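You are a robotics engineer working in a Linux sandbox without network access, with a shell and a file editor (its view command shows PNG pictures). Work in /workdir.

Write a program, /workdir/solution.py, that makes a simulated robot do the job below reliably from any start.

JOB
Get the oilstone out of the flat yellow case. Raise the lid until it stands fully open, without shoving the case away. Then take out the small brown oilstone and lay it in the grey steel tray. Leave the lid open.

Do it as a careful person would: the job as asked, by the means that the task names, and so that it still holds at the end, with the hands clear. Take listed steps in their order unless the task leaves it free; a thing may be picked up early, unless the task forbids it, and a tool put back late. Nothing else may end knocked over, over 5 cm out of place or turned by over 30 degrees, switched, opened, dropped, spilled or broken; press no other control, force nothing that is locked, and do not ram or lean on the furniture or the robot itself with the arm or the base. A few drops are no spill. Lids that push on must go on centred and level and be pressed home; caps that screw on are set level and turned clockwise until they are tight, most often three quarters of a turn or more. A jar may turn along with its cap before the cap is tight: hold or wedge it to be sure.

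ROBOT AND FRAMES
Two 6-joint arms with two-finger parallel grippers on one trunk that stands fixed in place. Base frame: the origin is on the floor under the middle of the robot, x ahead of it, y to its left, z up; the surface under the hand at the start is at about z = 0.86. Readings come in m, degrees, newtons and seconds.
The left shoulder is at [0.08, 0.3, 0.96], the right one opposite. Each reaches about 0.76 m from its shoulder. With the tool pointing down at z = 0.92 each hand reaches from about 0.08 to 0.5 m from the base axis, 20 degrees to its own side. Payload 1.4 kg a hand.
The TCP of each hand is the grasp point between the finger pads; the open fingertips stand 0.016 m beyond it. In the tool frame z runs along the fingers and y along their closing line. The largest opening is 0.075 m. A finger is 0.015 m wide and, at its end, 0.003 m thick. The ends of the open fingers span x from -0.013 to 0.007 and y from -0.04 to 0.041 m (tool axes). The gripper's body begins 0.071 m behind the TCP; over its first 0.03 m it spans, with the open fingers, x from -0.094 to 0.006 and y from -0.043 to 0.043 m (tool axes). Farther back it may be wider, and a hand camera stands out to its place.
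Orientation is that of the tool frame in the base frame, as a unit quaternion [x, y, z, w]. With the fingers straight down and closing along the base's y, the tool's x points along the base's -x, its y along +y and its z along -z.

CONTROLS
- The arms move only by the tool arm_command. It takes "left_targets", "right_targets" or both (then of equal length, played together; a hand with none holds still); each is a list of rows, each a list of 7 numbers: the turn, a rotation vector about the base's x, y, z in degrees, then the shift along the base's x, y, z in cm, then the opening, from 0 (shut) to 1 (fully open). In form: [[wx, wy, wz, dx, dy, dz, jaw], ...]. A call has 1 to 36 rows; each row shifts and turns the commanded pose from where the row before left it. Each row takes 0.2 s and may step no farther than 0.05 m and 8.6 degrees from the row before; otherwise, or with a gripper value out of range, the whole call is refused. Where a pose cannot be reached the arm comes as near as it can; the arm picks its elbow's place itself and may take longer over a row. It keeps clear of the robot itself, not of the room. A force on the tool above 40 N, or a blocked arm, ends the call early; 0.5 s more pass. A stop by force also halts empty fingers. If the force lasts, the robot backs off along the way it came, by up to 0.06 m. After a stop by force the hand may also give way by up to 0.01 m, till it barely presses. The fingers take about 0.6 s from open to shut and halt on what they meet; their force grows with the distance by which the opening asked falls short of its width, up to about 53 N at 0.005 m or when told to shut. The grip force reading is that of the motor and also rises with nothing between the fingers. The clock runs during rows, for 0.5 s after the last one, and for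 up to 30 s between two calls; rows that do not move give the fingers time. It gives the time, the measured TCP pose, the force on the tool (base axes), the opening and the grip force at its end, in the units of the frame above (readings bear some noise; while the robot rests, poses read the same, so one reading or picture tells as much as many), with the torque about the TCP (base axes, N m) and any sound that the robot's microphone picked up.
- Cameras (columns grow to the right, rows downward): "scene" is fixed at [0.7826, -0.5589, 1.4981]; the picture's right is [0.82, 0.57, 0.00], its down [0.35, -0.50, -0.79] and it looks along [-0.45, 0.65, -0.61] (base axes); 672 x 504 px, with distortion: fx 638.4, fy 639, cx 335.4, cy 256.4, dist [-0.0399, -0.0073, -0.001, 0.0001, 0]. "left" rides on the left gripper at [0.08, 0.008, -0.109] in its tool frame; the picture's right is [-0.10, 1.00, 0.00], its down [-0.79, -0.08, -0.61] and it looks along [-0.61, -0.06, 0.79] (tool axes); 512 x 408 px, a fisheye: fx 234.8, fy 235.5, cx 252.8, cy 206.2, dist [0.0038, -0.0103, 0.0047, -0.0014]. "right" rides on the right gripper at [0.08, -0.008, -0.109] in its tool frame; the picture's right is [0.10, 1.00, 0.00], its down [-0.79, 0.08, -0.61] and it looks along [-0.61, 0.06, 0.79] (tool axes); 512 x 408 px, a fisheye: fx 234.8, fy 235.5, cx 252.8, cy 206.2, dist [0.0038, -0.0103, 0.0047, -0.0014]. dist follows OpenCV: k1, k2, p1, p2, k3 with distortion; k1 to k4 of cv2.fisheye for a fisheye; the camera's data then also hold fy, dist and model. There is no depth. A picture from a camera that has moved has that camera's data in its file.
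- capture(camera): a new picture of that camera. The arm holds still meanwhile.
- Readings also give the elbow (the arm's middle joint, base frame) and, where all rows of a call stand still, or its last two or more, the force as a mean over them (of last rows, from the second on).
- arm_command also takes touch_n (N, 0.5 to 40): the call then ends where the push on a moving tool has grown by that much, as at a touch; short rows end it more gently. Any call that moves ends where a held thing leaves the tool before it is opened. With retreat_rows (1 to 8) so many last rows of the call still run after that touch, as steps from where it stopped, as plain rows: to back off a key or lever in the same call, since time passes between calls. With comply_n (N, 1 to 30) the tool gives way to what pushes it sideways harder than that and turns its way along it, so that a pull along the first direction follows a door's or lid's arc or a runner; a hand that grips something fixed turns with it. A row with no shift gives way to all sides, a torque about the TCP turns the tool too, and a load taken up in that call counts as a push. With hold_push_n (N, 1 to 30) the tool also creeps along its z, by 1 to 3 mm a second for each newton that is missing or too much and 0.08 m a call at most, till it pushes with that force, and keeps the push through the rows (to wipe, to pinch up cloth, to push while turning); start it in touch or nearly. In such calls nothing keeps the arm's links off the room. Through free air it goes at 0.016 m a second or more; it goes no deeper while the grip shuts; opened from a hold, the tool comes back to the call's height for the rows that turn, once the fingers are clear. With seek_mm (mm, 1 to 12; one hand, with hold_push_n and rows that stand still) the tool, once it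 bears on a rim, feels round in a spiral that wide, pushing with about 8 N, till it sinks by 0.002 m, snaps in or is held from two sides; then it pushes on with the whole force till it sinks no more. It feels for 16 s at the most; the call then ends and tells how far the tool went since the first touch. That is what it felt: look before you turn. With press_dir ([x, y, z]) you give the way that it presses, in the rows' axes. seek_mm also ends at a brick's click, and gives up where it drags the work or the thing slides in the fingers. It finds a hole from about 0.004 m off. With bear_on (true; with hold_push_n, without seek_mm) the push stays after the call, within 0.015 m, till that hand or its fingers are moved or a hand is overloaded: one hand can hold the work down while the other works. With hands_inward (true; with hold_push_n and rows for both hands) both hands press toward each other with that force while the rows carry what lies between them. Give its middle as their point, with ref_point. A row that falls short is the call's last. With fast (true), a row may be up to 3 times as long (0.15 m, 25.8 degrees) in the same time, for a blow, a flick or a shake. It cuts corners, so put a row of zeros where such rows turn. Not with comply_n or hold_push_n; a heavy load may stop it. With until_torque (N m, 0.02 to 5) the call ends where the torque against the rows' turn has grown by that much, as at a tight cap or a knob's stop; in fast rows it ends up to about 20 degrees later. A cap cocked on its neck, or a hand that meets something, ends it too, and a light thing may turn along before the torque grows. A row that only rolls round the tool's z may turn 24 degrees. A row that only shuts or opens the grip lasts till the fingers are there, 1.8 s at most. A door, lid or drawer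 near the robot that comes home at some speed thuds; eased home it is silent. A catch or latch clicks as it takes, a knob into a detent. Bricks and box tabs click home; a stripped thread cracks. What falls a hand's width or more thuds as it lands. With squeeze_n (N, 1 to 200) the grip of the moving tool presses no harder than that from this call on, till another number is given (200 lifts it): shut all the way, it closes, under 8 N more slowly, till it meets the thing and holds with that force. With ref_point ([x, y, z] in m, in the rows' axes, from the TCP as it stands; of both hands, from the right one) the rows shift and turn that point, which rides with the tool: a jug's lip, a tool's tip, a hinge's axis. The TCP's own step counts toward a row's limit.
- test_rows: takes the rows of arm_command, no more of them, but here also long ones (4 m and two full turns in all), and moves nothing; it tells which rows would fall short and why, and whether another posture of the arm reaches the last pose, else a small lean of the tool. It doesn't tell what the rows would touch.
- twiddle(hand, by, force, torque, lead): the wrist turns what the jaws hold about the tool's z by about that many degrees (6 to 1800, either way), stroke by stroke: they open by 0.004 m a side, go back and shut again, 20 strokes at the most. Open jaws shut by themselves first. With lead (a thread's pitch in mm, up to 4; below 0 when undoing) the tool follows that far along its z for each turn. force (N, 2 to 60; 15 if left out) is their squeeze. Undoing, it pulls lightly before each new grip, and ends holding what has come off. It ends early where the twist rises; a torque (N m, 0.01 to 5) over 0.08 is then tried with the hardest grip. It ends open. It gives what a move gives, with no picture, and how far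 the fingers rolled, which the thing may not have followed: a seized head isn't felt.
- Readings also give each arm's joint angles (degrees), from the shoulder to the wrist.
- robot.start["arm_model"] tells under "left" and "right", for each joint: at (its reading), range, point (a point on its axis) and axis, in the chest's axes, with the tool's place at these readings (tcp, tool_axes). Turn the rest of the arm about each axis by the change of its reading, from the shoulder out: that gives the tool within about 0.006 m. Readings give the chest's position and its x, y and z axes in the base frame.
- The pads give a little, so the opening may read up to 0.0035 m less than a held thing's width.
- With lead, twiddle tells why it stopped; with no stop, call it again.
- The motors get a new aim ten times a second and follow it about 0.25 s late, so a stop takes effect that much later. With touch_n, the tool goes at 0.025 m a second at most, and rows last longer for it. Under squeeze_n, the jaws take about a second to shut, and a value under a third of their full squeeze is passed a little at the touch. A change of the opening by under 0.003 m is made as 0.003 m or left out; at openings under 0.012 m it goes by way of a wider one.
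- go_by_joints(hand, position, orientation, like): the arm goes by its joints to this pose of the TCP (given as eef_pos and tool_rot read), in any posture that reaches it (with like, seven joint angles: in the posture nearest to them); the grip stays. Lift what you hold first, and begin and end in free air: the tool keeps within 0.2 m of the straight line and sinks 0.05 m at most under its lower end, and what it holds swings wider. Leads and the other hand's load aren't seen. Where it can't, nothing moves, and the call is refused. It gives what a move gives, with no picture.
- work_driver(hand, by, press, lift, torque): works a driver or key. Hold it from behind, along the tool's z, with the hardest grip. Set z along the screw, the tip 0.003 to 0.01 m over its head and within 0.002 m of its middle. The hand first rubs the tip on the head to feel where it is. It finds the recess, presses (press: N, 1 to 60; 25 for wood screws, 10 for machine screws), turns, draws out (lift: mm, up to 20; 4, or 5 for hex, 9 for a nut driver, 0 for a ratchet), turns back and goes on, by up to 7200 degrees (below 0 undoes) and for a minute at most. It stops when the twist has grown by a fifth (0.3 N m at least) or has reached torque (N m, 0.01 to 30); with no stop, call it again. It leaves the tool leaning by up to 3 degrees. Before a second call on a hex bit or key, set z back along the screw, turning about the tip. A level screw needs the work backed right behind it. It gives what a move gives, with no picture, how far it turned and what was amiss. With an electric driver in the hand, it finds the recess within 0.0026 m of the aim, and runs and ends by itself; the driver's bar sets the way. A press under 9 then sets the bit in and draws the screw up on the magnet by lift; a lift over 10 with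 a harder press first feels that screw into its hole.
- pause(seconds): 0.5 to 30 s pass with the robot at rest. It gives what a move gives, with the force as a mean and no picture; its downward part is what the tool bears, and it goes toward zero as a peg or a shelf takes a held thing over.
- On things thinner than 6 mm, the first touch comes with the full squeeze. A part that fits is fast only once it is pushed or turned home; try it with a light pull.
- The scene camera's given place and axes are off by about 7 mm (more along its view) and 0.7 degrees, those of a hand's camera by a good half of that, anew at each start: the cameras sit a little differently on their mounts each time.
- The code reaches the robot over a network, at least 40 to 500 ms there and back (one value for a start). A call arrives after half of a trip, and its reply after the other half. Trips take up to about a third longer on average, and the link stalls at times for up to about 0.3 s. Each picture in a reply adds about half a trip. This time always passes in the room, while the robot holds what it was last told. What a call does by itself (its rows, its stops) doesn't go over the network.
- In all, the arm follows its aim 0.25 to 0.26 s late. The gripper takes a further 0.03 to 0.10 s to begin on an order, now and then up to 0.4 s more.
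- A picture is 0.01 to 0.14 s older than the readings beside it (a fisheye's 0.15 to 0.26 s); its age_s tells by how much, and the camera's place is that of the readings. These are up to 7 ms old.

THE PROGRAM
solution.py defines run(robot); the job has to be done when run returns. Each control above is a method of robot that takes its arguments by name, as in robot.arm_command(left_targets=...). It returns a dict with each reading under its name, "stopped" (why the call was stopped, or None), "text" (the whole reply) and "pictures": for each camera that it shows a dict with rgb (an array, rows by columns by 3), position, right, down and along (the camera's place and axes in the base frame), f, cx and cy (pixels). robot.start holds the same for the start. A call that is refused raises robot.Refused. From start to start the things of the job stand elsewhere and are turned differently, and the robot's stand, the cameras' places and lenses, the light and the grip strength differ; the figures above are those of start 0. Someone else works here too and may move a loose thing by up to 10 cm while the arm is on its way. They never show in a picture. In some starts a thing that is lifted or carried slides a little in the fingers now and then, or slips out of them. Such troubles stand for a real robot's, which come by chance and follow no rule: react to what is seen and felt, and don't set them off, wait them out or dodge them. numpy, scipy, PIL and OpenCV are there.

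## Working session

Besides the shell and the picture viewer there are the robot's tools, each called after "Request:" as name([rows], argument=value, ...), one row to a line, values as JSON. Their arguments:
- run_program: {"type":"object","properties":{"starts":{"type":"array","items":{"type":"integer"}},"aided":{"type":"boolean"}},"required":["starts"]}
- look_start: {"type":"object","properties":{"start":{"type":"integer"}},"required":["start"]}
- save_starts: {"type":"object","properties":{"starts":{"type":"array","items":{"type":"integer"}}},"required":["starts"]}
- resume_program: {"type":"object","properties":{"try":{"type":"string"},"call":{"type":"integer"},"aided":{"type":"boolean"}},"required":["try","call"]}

Start 0 reads:
clock: 0.0
left_eef_pos: [0.3987, 0.2992, 0.8866]
left_tool_rot: [0.005, 1.0, 0.002, 0.004]
left_ft_force: [-0.1, 0.1, -1.1]
left_ft_torque: [0.02, -0.01, -0.05]
left_opening: 0.0749
left_gripper_force: 0.0
left_joint angles: [0.3, 26.6, 0.0, 93.1, 59.9, 90.3, -0.3]
left_elbow: [0.198, 0.299, 1.196]
right_eef_pos: [0.3979, -0.299, 0.8858]
right_tool_rot: [-0.006, 1.0, -0.002, 0.003]
right_ft_force: [-0.4, 0.1, 0.0]
right_ft_torque: [0.01, -0.01, 0.0]
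right_opening: 0.0749
right_gripper_force: 0.0
right_joint angles: [0.3, 26.5, 0.0, 93.3, 59.8, 90.2, -0.4]
right_elbow: [0.1979, -0.299, 1.1959]
chest position: [0.0001, -0.0, 0.9601]
chest axes: [[1.0, 0.0, 0.0], [0.0, 1.0, 0.0], [0.0, 0.0, 1.0]]
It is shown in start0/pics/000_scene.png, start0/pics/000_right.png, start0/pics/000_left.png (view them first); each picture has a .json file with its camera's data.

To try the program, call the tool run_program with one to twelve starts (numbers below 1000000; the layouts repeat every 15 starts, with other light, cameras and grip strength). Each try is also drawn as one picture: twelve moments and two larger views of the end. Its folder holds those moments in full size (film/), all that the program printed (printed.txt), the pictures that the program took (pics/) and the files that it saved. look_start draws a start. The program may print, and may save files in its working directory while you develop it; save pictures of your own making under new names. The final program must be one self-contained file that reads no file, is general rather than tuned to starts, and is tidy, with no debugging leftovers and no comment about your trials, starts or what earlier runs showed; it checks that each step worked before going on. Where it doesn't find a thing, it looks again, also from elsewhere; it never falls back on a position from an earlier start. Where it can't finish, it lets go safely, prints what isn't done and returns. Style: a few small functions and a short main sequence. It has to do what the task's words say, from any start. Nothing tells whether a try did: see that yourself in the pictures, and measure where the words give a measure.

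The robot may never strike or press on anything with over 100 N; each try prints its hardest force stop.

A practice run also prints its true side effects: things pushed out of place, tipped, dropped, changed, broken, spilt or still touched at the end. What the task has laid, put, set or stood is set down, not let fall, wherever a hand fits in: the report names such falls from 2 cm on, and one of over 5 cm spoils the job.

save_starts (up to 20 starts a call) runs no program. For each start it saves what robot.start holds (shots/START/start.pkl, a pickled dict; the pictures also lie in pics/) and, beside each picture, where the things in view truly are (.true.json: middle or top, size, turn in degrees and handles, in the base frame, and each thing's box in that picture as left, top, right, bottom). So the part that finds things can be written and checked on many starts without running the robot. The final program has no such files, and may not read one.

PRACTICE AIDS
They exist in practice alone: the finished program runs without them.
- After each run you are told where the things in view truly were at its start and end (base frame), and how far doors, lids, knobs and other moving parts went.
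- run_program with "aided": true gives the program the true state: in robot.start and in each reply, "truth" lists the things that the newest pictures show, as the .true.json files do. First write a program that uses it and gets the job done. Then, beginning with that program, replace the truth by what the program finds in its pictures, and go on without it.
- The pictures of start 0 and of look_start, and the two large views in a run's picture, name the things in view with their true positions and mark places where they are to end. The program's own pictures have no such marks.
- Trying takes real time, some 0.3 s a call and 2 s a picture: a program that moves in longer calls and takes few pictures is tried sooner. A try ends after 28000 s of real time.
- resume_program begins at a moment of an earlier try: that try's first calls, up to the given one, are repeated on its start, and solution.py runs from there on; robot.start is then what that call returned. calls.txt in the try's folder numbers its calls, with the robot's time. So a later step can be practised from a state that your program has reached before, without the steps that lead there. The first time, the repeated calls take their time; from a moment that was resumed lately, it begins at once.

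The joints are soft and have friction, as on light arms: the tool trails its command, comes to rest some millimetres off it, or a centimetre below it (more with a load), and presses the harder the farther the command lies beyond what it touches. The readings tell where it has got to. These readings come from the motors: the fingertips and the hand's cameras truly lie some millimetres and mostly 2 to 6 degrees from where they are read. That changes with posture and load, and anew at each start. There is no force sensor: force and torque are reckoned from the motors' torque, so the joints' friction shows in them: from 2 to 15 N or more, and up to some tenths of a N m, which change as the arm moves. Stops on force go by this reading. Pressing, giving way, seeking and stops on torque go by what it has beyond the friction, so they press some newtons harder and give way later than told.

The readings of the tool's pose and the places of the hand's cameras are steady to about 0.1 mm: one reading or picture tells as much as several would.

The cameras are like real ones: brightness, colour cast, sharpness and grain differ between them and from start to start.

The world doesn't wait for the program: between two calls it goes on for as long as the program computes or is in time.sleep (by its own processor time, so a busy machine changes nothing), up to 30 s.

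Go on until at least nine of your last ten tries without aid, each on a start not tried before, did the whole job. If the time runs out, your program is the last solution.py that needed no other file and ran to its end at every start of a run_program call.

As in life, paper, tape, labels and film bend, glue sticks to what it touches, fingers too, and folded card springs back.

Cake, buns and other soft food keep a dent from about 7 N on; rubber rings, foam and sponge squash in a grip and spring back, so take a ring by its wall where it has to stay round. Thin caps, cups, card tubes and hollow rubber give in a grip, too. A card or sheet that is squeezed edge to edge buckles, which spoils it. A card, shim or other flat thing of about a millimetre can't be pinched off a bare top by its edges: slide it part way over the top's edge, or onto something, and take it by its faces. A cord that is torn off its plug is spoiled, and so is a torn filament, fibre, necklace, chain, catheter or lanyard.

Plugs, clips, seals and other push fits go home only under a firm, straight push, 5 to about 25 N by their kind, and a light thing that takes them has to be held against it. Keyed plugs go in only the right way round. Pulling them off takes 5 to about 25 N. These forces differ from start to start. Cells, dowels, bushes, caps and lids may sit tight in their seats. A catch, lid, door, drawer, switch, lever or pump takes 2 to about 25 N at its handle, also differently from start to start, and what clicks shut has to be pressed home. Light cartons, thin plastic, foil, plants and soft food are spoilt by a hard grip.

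```bash
cd /workdir; ls -laR . | head -50; cat start0/pics/*.json; nproc; python3 -V
```

```text
.:
total 16
drwxr-xr-x  4 agent agent 4096 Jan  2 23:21 .
drwxr-xr-x 22 root  root  4096 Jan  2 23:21 ..
drwxr-xr-x  2 agent agent 4096 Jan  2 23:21 pics
drwxr-xr-x  3 agent agent 4096 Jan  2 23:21 start0

./pics:
total 8
drwxr-xr-x 2 agent agent 4096 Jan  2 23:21 .
drwxr-xr-x 4 agent agent 4096 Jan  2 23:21 ..

./start0:
total 12
drwxr-xr-x 3 agent agent 4096 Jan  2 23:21 .
drwxr-xr-x 4 agent agent 4096 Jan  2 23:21 ..
drwxr-xr-x 2 agent agent 4096 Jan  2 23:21 pics

./start0/pics:
total 988
drwxr-xr-x 2 agent agent   4096 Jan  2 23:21 .
drwxr-xr-x 3 agent agent   4096 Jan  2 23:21 ..
-rw-r--r-- 1 agent agent    275 Jan  1  1970 000_left.json
-rw-r--r-- 1 agent agent 261568 Jan  1  1970 000_left.png
-rw-r--r-- 1 agent agent    275 Jan  1  1970 000_right.json
-rw-r--r-- 1 agent agent 264319 Jan  1  1970 000_right.png
-rw-r--r-- 1 agent agent    277 Jan  1  1970 000_scene.json
-rw-r--r-- 1 agent agent 462028 Jan  1  1970 000_scene.png
{"position": [0.3178, 0.3074, 0.9954], "right": [0.1084, 0.9941, 0.0056], "down": [0.7826, -0.0889, 0.6161], "along": [0.613, -0.0624, -0.7876], "f": 234.8, "cx": 252.8, "cy": 206.2, "fy": 235.5, "dist": [0.0038, -0.0103, 0.0047, -0.0014], "model": "fisheye", "age_s": 0.168}{"position": [0.3172, -0.3079, 0.9944], "right": [-0.1091, 0.994, -0.005], "down": [0.7832, 0.0891, 0.6153], "along": [0.6121, 0.0632, -0.7882], "f": 234.8, "cx": 252.8, "cy": 206.2, "fy": 235.5, "dist": [0.0038, -0.0103, 0.0047, -0.0014], "model": "fisheye", "age_s": 0.207}{"position": [0.7826, -0.5589, 1.4981], "right": [0.8211, 0.5707, 0.0], "down": [0.3493, -0.5025, -0.7909], "along": [-0.4514, 0.6494, -0.6119], "f": 638.4, "cx": 335.4, "cy": 256.4, "fy": 639.0, "dist": [-0.0399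, -0.0073, -0.001, 0.0001, 0], "model": "radial", "age_s": 0.084}2
Python 3.13.15
```

View /workdir/start0/pics/000_scene.png

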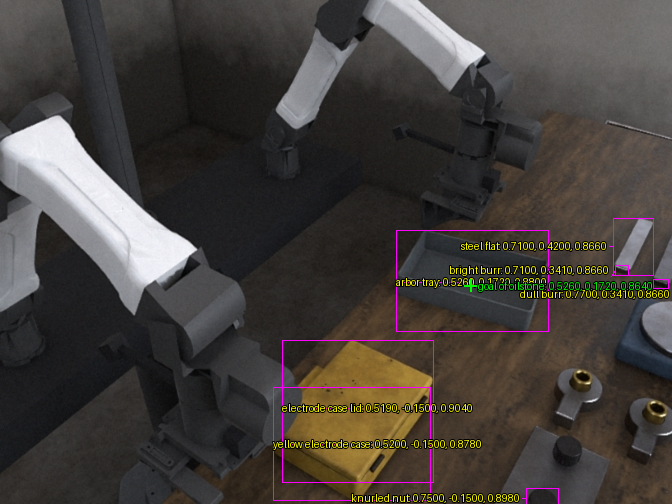

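View /workdir/start0/pics/000_right.png

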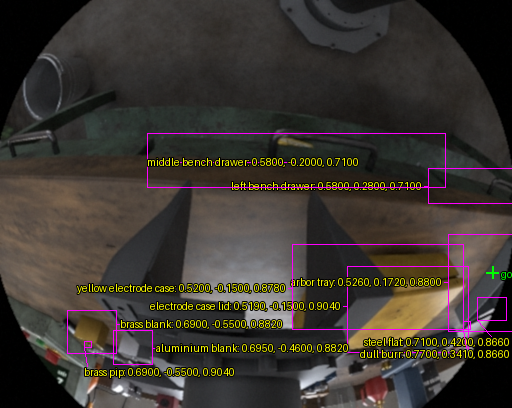

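View /workdir/start0/pics/000_left.png

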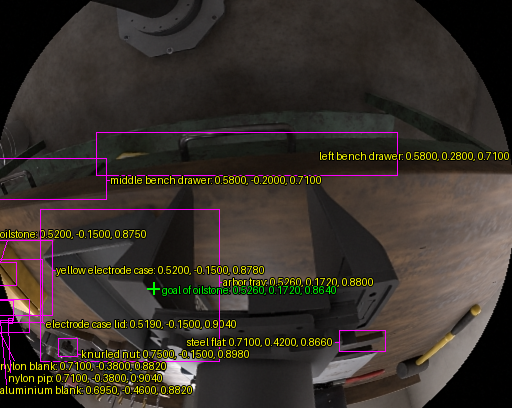

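Request:
save_starts(starts=[0,1,2,3,4,5,6,7,8,9,10,11,12,13,14,15,16,17,18,19])

```text
shots/0: start.pkl, pics/000_scene.true.json, pics/000_right.true.json, pics/000_left.true.json
shots/1: start.pkl, pics/000_scene.true.json, pics/000_right.true.json, pics/000_left.true.json
shots/2: start.pkl, pics/000_scene.true.json, pics/000_right.true.json, pics/000_left.true.json
shots/3: start.pkl, pics/000_scene.true.json, pics/000_right.true.json, pics/000_left.true.json
shots/4: start.pkl, pics/000_scene.true.json, pics/000_right.true.json, pics/000_left.true.json
shots/5: start.pkl, pics/000_scene.true.json, pics/000_right.true.json, pics/000_left.true.json
shots/6: start.pkl, pics/000_scene.true.json, pics/000_right.true.json, pics/000_left.true.json
shots/7: start.pkl, pics/000_scene.true.json, pics/000_right.true.json, pics/000_left.true.json
shots/8: start.pkl, pics/000_scene.true.json, pics/000_right.true.json, pics/000_left.true.json
shots/9: start.pkl, pics/000_scene.true.json, pics/000_right.true.json, pics/000_left.true.json
shots/10: start.pkl, pics/000_scene.true.json, pics/000_right.true.json, pics/000_left.true.json
shots/11: start.pkl, pics/000_scene.true.json, pics/000_right.true.json, pics/000_left.true.json
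shots/12: start.pkl, pics/000_scene.true.json, pics/000_right.true.json, pics/000_left.true.json
shots/13: start.pkl, pics/000_scene.true.json, pics/000_right.true.json, pics/000_left.true.json
shots/14: start.pkl, pics/000_scene.true.json, pics/000_right.true.json, pics/000_left.true.json
shots/15: start.pkl, pics/000_scene.true.json, pics/000_right.true.json, pics/000_left.true.json
shots/16: start.pkl, pics/000_scene.true.json, pics/000_right.true.json, pics/000_left.true.json
shots/17: start.pkl, pics/000_scene.true.json, pics/000_right.true.json, pics/000_left.true.json
shots/18: start.pkl, pics/000_scene.true.json, pics/000_right.true.json, pics/000_left.true.json
shots/19: start.pkl, pics/000_scene.true.json, pics/000_right.true.json, pics/000_left.true.json
```

```bash
cd /workdir; ls shots/0 shots/0/pics; cat shots/0/pics/000_scene.true.json; echo; cat shots/0/pics/000_left.true.json; echo; python3 -c "
import pickle
d=pickle.load(open('shots/0/start.pkl','rb'))
for k,v in d.items():
    if k=='pictures':
        for c,p in v.items(): print(c,{a:(b if a!='rgb' else b.shape) for a,b in p.items()})
    else: print(k,v)
"
```

```text
shots/0:
pics
start.pkl

shots/0/pics:
000_left.json
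000_left.png
000_left.true.json
000_right.json
000_right.png
000_right.true.json
000_scene.json
000_scene.png
000_scene.true.json
{"time_s": 0.0, "things": [{"name": "electrode case lid", "centre": [0.519, -0.15, 0.904], "handles": [[0.452, -0.15, 0.902]], "moves": "turns", "axis": [0.0, 1.0, 0.0], "pivot": [0.582, -0.15, 0.897], "now": -0.0, "shut_open": [0.0, 110.0], "box": [282, 340, 433, 482]}, {"name": "oilstone", "centre": [0.52, -0.15, 0.875], "size": [0.1, 0.025, 0.022], "yaw": -90.0, "tilt": 0, "foot_top_z": [0.864, 0.886]}, {"name": "arbor tray", "top": [0.526, 0.172, 0.864], "size": [0.194, 0.124], "yaw": -171.0}, {"name": "arbor tray", "centre": [0.526, 0.172, 0.88], "size": [0.2, 0.13, 0.04], "yaw": -171.0, "tilt": 0, "foot_top_z": [0.86, 0.9], "box": [396, 230, 548, 331]}, {"name": "yellow electrode case", "centre": [0.52, -0.15, 0.878], "size": [0.17, 0.12, 0.036], "yaw": -90.0, "tilt": 0, "foot_top_z": [0.86, 0.896], "box": [273, 387, 430, 500]}, {"name": "left bench drawer", "centre": [0.58, 0.28, 0.71], "handles": [[0.404, 0.28, 0.72]], "moves": "slides", "axis": [-1.0, 0.0, 0.0], "now": 0.0, "shut_open": [0.0, 0.36]}, {"name": "middle bench drawer", "centre": [0.58, -0.2, 0.71], "handles": [[0.404, -0.2, 0.72]], "moves": "slides", "axis": [-1.0, 0.0, 0.0], "now": 0.0, "shut_open": [0.0, 0.36]}, {"name": "bright burr", "centre": [0.71, 0.341, 0.866], "moves": "slides", "axis": [0.0, 1.0, 0.0], "now": -0.0, "shut_open": [0.0, 0.003], "box": [615, 265, 628, 275]}, {"name": "nylon blank", "centre": [0.71, -0.38, 0.882], "size": [0.05, 0.03, 0.044], "yaw": -90.0, "tilt": 0, "foot_top_z": [0.86, 0.904]}, {"name": "nylon pip", "centre": [0.71, -0.38, 0.904], "moves": "slides", "axis": [0.0, 0.0, -1.0], "now": -0.0, "shut_open": [0.0, 0.005]}, {"name": "steel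 flat", "centre": [0.71, 0.42, 0.866], "size": [0.16, 0.025, 0.012], "yaw": -90.0, "tilt": 0, "foot_top_z": [0.86, 0.872], "box": [613, 218, 653, 275]}, {"name": "aluminium blank", "centre": [0.695, -0.46, 0.882], "size": [0.05, 0.03, 0.044], "yaw": -90.0, "tilt": 0, "foot_top_z": [0.86, 0.904]}, {"name": "dull burr", "centre": [0.77, 0.341, 0.866], "moves": "slides", "axis": [0.0, 1.0, 0.0], "now": 0.0, "shut_open": [0.0, 0.003], "box": [653, 279, 668, 288]}, {"name": "knurled nut", "centre": [0.75, -0.15, 0.898], "size": [0.028, 0.028, 0.02], "yaw": -90.0, "tilt": 0, "foot_top_z": [0.888, 0.908], "box": [526, 488, 558, 514]}, {"name": "brass blank", "centre": [0.69, -0.55, 0.882], "size": [0.05, 0.03, 0.044], "yaw": -90.0, "tilt": 0, "foot_top_z": [0.86, 0.904]}, {"name": "brass pip", "centre": [0.69, -0.55, 0.904], "moves": "slides", "axis": [0.0, 0.0, -1.0], "now": 0.0, "shut_open": [0.0, 0.005]}]}
{"time_s": 0.0, "things": [{"name": "electrode case lid", "centre": [0.519, -0.15, 0.904], "handles": [[0.452, -0.15, 0.902]], "moves": "turns", "axis": [0.0, 1.0, 0.0], "pivot": [0.582, -0.15, 0.897], "now": -0.0, "shut_open": [0.0, 110.0], "box": [-8, 259, 42, 322]}, {"name": "oilstone", "centre": [0.52, -0.15, 0.875], "size": [0.1, 0.025, 0.022], "yaw": -90.0, "tilt": 0, "foot_top_z": [0.864, 0.886], "box": [-2, 262, 16, 285]}, {"name": "arbor tray", "top": [0.526, 0.172, 0.864], "size": [0.194, 0.124], "yaw": -171.0}, {"name": "arbor tray", "centre": [0.526, 0.172, 0.88], "size": [0.2, 0.13, 0.04], "yaw": -171.0, "tilt": 0, "foot_top_z": [0.86, 0.9], "box": [40, 209, 219, 361]}, {"name": "yellow electrode case", "centre": [0.52, -0.15, 0.878], "size": [0.17, 0.12, 0.036], "yaw": -90.0, "tilt": 0, "foot_top_z": [0.86, 0.896], "box": [-11, 240, 52, 315]}, {"name": "left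 bench drawer", "centre": [0.58, 0.28, 0.71], "handles": [[0.404, 0.28, 0.72]], "moves": "slides", "axis": [-1.0, 0.0, 0.0], "now": 0.0, "shut_open": [0.0, 0.36], "box": [96, 132, 397, 175]}, {"name": "middle bench drawer", "centre": [0.58, -0.2, 0.71], "handles": [[0.404, -0.2, 0.72]], "moves": "slides", "axis": [-1.0, 0.0, 0.0], "now": 0.0, "shut_open": [0.0, 0.36], "box": [-12, 158, 106, 199]}, {"name": "bright burr", "centre": [0.71, 0.341, 0.866], "moves": "slides", "axis": [0.0, 1.0, 0.0], "now": -0.0, "shut_open": [0.0, 0.003]}, {"name": "nylon blank", "centre": [0.71, -0.38, 0.882], "size": [0.05, 0.03, 0.044], "yaw": -90.0, "tilt": 0, "foot_top_z": [0.86, 0.904], "box": [-1, 299, 29, 332]}, {"name": "nylon pip", "centre": [0.71, -0.38, 0.904], "moves": "slides", "axis": [0.0, 0.0, -1.0], "now": -0.0, "shut_open": [0.0, 0.005], "box": [8, 318, 12, 323]}, {"name": "steel flat", "centre": [0.71, 0.42, 0.866], "size": [0.16, 0.025, 0.012], "yaw": -90.0, "tilt": 0, "foot_top_z": [0.86, 0.872], "box": [339, 330, 385, 351]}, {"name": "aluminium blank", "centre": [0.695, -0.46, 0.882], "size": [0.05, 0.03, 0.044], "yaw": -90.0, "tilt": 0, "foot_top_z": [0.86, 0.904], "box": [-1, 300, 13, 320]}, {"name": "dull burr", "centre": [0.77, 0.341, 0.866], "moves": "slides", "axis": [0.0, 1.0, 0.0], "now": 0.0, "shut_open": [0.0, 0.003]}, {"name": "knurled nut", "centre": [0.75, -0.15, 0.898], "size": [0.028, 0.028, 0.02], "yaw": -90.0, "tilt": 0, "foot_top_z": [0.888, 0.908], "box": [58, 338, 77, 356]}, {"name": "brass blank", "centre": [0.69, -0.55, 0.882], "size": [0.05, 0.03, 0.044], "yaw": -90.0, "tilt": 0, "foot_top_z": [0.86, 0.904]}, {"name": "brass pip", "centre": [0.69, -0.55, 0.904], "moves": "slides", "axis": [0.0, 0.0, -1.0], "now": 0.0, "shut_open": [0.0, 0.005]}]}
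stopped None
text clock: 0.0
left_eef_pos: [0.3987, 0.2992, 0.8866]
left_tool_rot: [0.005, 1.0, 0.002, 0.004]
left_ft_force: [-0.1, 0.1, -1.1]
left_ft_torque: [0.02, -0.01, -0.05]
left_opening: 0.0749
left_gripper_force: 0.0
left_joint angles: [0.3, 26.6, 0.0, 93.1, 59.9, 90.3, -0.3]
left_elbow: [0.198, 0.299, 1.196]
right_eef_pos: [0.3979, -0.299, 0.8858]
right_tool_rot: [-0.006, 1.0, -0.002, 0.003]
right_ft_force: [-0.4, 0.1, 0.0]
right_ft_torque: [0.01, -0.01, 0.0]
right_opening: 0.0749
right_gripper_force: 0.0
right_joint angles: [0.3, 26.5, 0.0, 93.3, 59.8, 90.2, -0.4]
right_elbow: [0.1979, -0.299, 1.1959]
chest position: [0.0001, -0.0, 0.9601]
chest axes: [[1.0, 0.0, 0.0], [0.0, 1.0, 0.0], [0.0, 0.0, 1.0]]
clock 0.0
left_eef_pos [0.3987, 0.2992, 0.8866]
left_tool_rot [0.005, 1.0, 0.002, 0.004]
left_ft_force [-0.1, 0.1, -1.1]
left_ft_torque [0.02, -0.01, -0.05]
left_opening 0.0749
left_gripper_force 0.0
left_joint angles [0.3, 26.6, 0.0, 93.1, 59.9, 90.3, -0.3]
left_elbow [0.198, 0.299, 1.196]
right_eef_pos [0.3979, -0.299, 0.8858]
right_tool_rot [-0.006, 1.0, -0.002, 0.003]
right_ft_force [-0.4, 0.1, 0.0]
right_ft_torque [0.01, -0.01, 0.0]
right_opening 0.0749
right_gripper_force 0.0
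right_joint angles [0.3, 26.5, 0.0, 93.3, 59.8, 90.2, -0.4]
right_elbow [0.1979, -0.299, 1.1959]
chest position [0.0001, -0.0, 0.9601]
chest axes [[1.0, 0.0, 0.0], [0.0, 1.0, 0.0], [0.0, 0.0, 1.0]]
scene {'position': array([ 0.7826, -0.5589,  1.4981]), 'right': array([0.8211, 0.5707, 0.    ]), 'down': array([ 0.3493, -0.5025, -0.7909]), 'along': array([-0.4514,  0.6494, -0.6119]), 'f': 638.4, 'cx': 335.4, 'cy': 256.4, 'fy': 639.0, 'dist': array([-0.0399, -0.0073, -0.001 ,  0.0001,  0.    ]), 'model': 'radial', 'age_s': 0.084, 'rgb': (504, 672, 3)}
right {'position': array([ 0.3172, -0.3079,  0.9944]), 'right': array([-0.1091,  0.994 , -0.005 ]), 'down': array([0.7832, 0.0891, 0.6153]), 'along': array([ 0.6121,  0.0632, -0.7882]), 'f': 234.8, 'cx': 252.8, 'cy': 206.2, 'fy': 235.5, 'dist': array([ 0.0038, -0.0103,  0.0047, -0.0014]), 'model': 'fisheye', 'age_s': 0.207, 'rgb': (408, 512, 3)}
left {'position': array([0.3178, 0.3074, 0.9954]), 'right': array([0.1084, 0.9941, 0.0056]), 'down': array([ 0.7826, -0.0889,  0.6161]), 'along': array([ 0.613 , -0.0624, -0.7876]), 'f': 234.8, 'cx': 252.8, 'cy': 206.2, 'fy': 235.5, 'dist': array([ 0.0038, -0.0103,  0.0047, -0.0014]), 'model': 'fisheye', 'age_s': 0.168, 'rgb': (408, 512, 3)}
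arm_model {'left': {'at': [0.32, 26.56, 0.0, 93.05, 59.93, 90.29, -0.3], 'range': [[-148.0, 173.0], [-88.0, 118.0], [0.0, 0.0], [2.0, 175.0], [-88.0, 88.0], [2.0, 178.0], [-118.0, 118.0]], 'point': [[0.06, 0.3, -0.0409], [0.08, 0.2999, 0.0], [0.08, 0.2999, 0.0], [0.198, 0.2992, 0.2361], [0.4407, 0.2978, 0.1672], [0.4808, 0.2976, 0.0935], [0.4416, 0.298, 0.0579]], 'axis': [[0.0, 0.0, -1.0], [0.0056, 1.0, 0.0], [0.0, 0.0, 0.0], [0.0056, 1.0, 0.0], [0.0056, 1.0, 0.0], [1.0, -0.0056, 0.008], [-0.008, -0.0051, 1.0]], 'slides': [False, False, False, False, False, False, False], 'tcp': [0.3986, 0.2992, -0.0734], 'tool_axes': [[-0.9999, 0.0108, -0.0079], [0.0108, 0.9999, 0.0052], [0.008, 0.0051, -1.0]]}, 'right': {'at': [0.31, 26.52, 0.0, 93.34, 59.76, 90.24, -0.37], 'range': [[-148.0, 173.0], [-88.0, 118.0], [0.0, 0.0], [2.0, 175.0], [-88.0, 88.0], [2.0, 178.0], [-118.0, 118.0]], 'point': [[0.06, -0.3, -0.0409], [0.08, -0.2999, 0.0], [0.08, -0.2999, 0.0], [0.1979, -0.2992, 0.2362], [0.4402, -0.2979, 0.1663], [0.4802, -0.2977, 0.0926], [0.441, -0.2981, 0.057]], 'axis': [[0.0, 0.0, 1.0], [-0.0055, 1.0, 0.0], [0.0, 0.0, 0.0], [-0.0055, 1.0, 0.0], [-0.0055, 1.0, 0.0], [-1.0, -0.0055, -0.0069], [0.0069, -0.0041, -1.0]], 'slides': [False, False, False, False, False, False, False], 'tcp': [0.3979, -0.2991, -0.0743], 'tool_axes': [[-0.9999, -0.0119, -0.0068], [-0.0119, 0.9999, -0.0042], [0.0069, -0.0041, -1.0]]}}
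```

```bash
cd /workdir; python3 -c "
from PIL import Image
for k in range(2):
    M=Image.new('RGB',(672*3,504*3))
    for i in range(9):
        s=k*9+i
        M.paste(Image.open(f'shots/{s}/pics/000_scene.png'),(672*(i%3),504*(i//3)))
    M.save(f'm{k}.png')
"
```

```text
(no output)
```

View /workdir/m0.png

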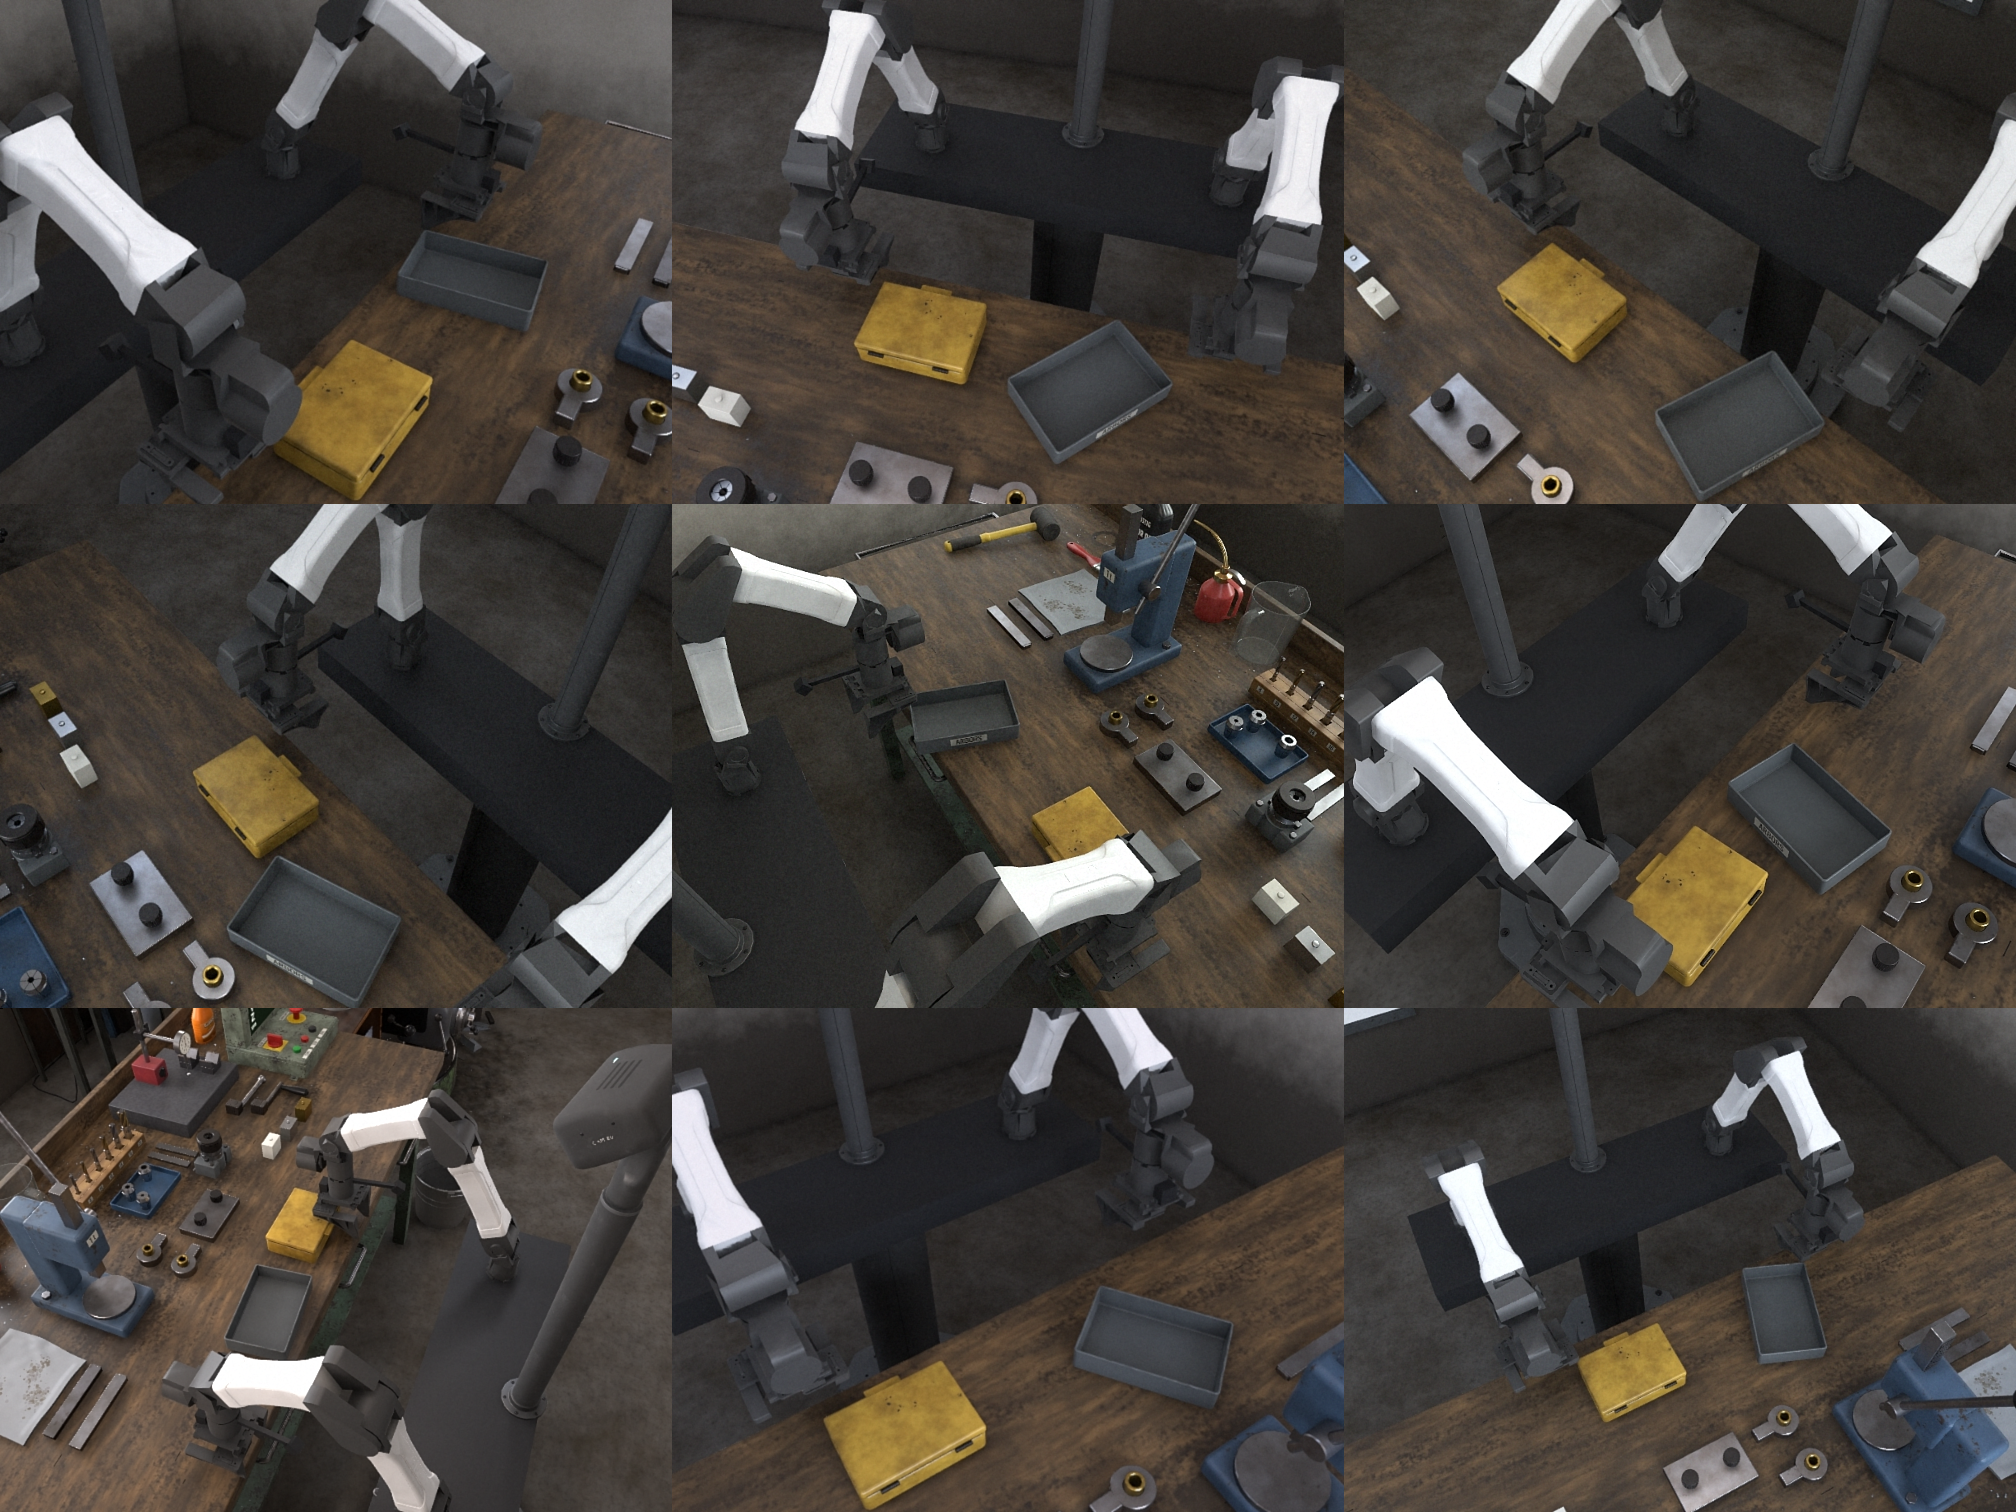

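View /workdir/m1.png

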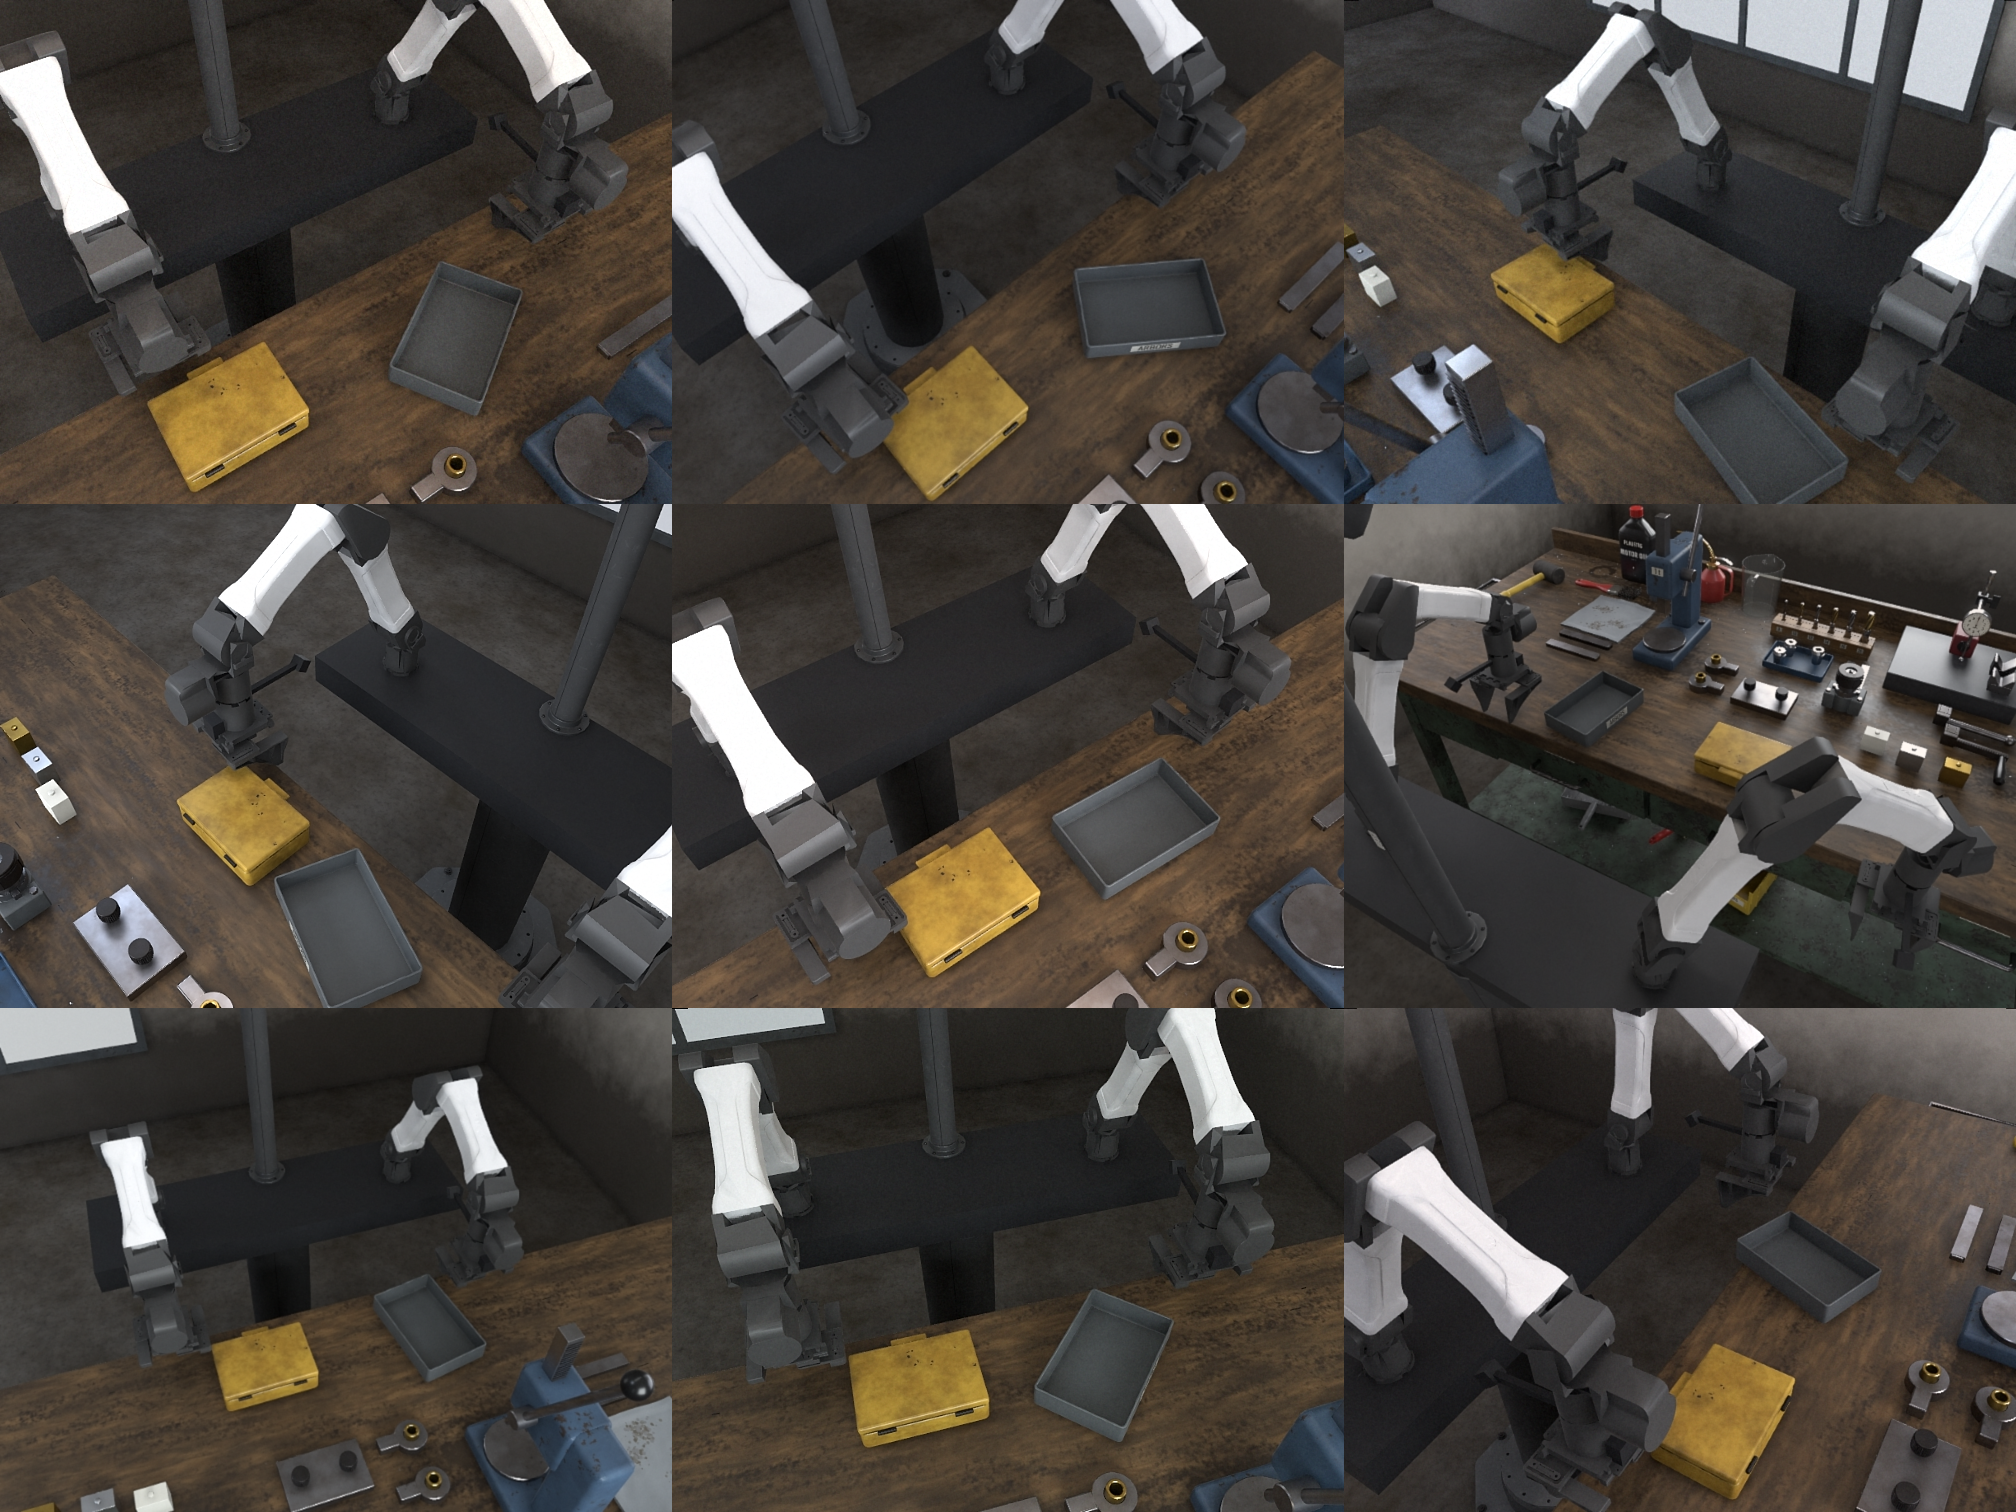

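```bash
cd /workdir; cat > truth.py <<'E'
import json,glob,pickle
def truth(s):
    T={}
    for c in ('scene','left','right'):
        for t in json.load(open(f'shots/{s}/pics/000_{c}.true.json'))['things']:
            if 'centre' in t: T[t['name']]=t
    return T
if __name__=='__main__':
  for s in range(20):
    T=truth(s); d=pickle.load(open(f'shots/{s}/start.pkl','rb'))
    c=T['yellow electrode case'];l=T['electrode case lid'];o=T.get('oilstone');t=T['arbor tray']
    print(s,'case',c['centre'],c['yaw'],c['size'],'lid',l['handles'],l['pivot'],l['axis'],l['shut_open'],'\n    stone',o and (o['centre'],o['yaw'],o['size']),'tray',t['centre'],t['yaw'],t['size'],'nut',T.get('knurled nut',{}).get('centre'),T.get('knurled nut',{}).get('yaw'),'R',d['right_eef_pos'],'cam',d['scene']['position'])
  print(d.keys())
E
python3 truth.py
```

```text
Traceback (most recent call last):
  File "/workdir/truth.py", line 12, in <module>
    print(s,'case',c['centre'],c['yaw'],c['size'],'lid',l['handles'],l['pivot'],l['axis'],l['shut_open'],'\n    stone',o and (o['centre'],o['yaw'],o['size']),'tray',t['centre'],t['yaw'],t['size'],'nut',T.get('knurled nut',{}).get('centre'),T.get('knurled nut',{}).get('yaw'),'R',d['right_eef_pos'],'cam',d['scene']['position'])
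                                                                                                                                                                                                                                                                                                                ~^^^^^^^^^
KeyError: 'scene'
```

```bash
cd /workdir; python3 -c "
from PIL import Image
M=Image.new('RGB',(1600,1200))
import json
for i,s in enumerate([1,2,3,14,6,9,16,13,12,11,7,4]):
    t=[t for t in json.load(open(f'shots/{s}/pics/000_scene.true.json'))['things'] if t['name']=='electrode case lid'][0]['box']
    cx,cy=(t[0]+t[2])//2,(t[1]+t[3])//2+8
    r=int(max(t[2]-t[0],t[3]-t[1])*0.6)
    M.paste(Image.open(f'shots/{s}/pics/000_scene.png').crop((cx-r,cy-r,cx+r,cy+r)).resize((400,400),Image.LANCZOS),(400*(i%4),400*(i//4)))
M.save('m0.png')
"
```

```text
(no output)
```

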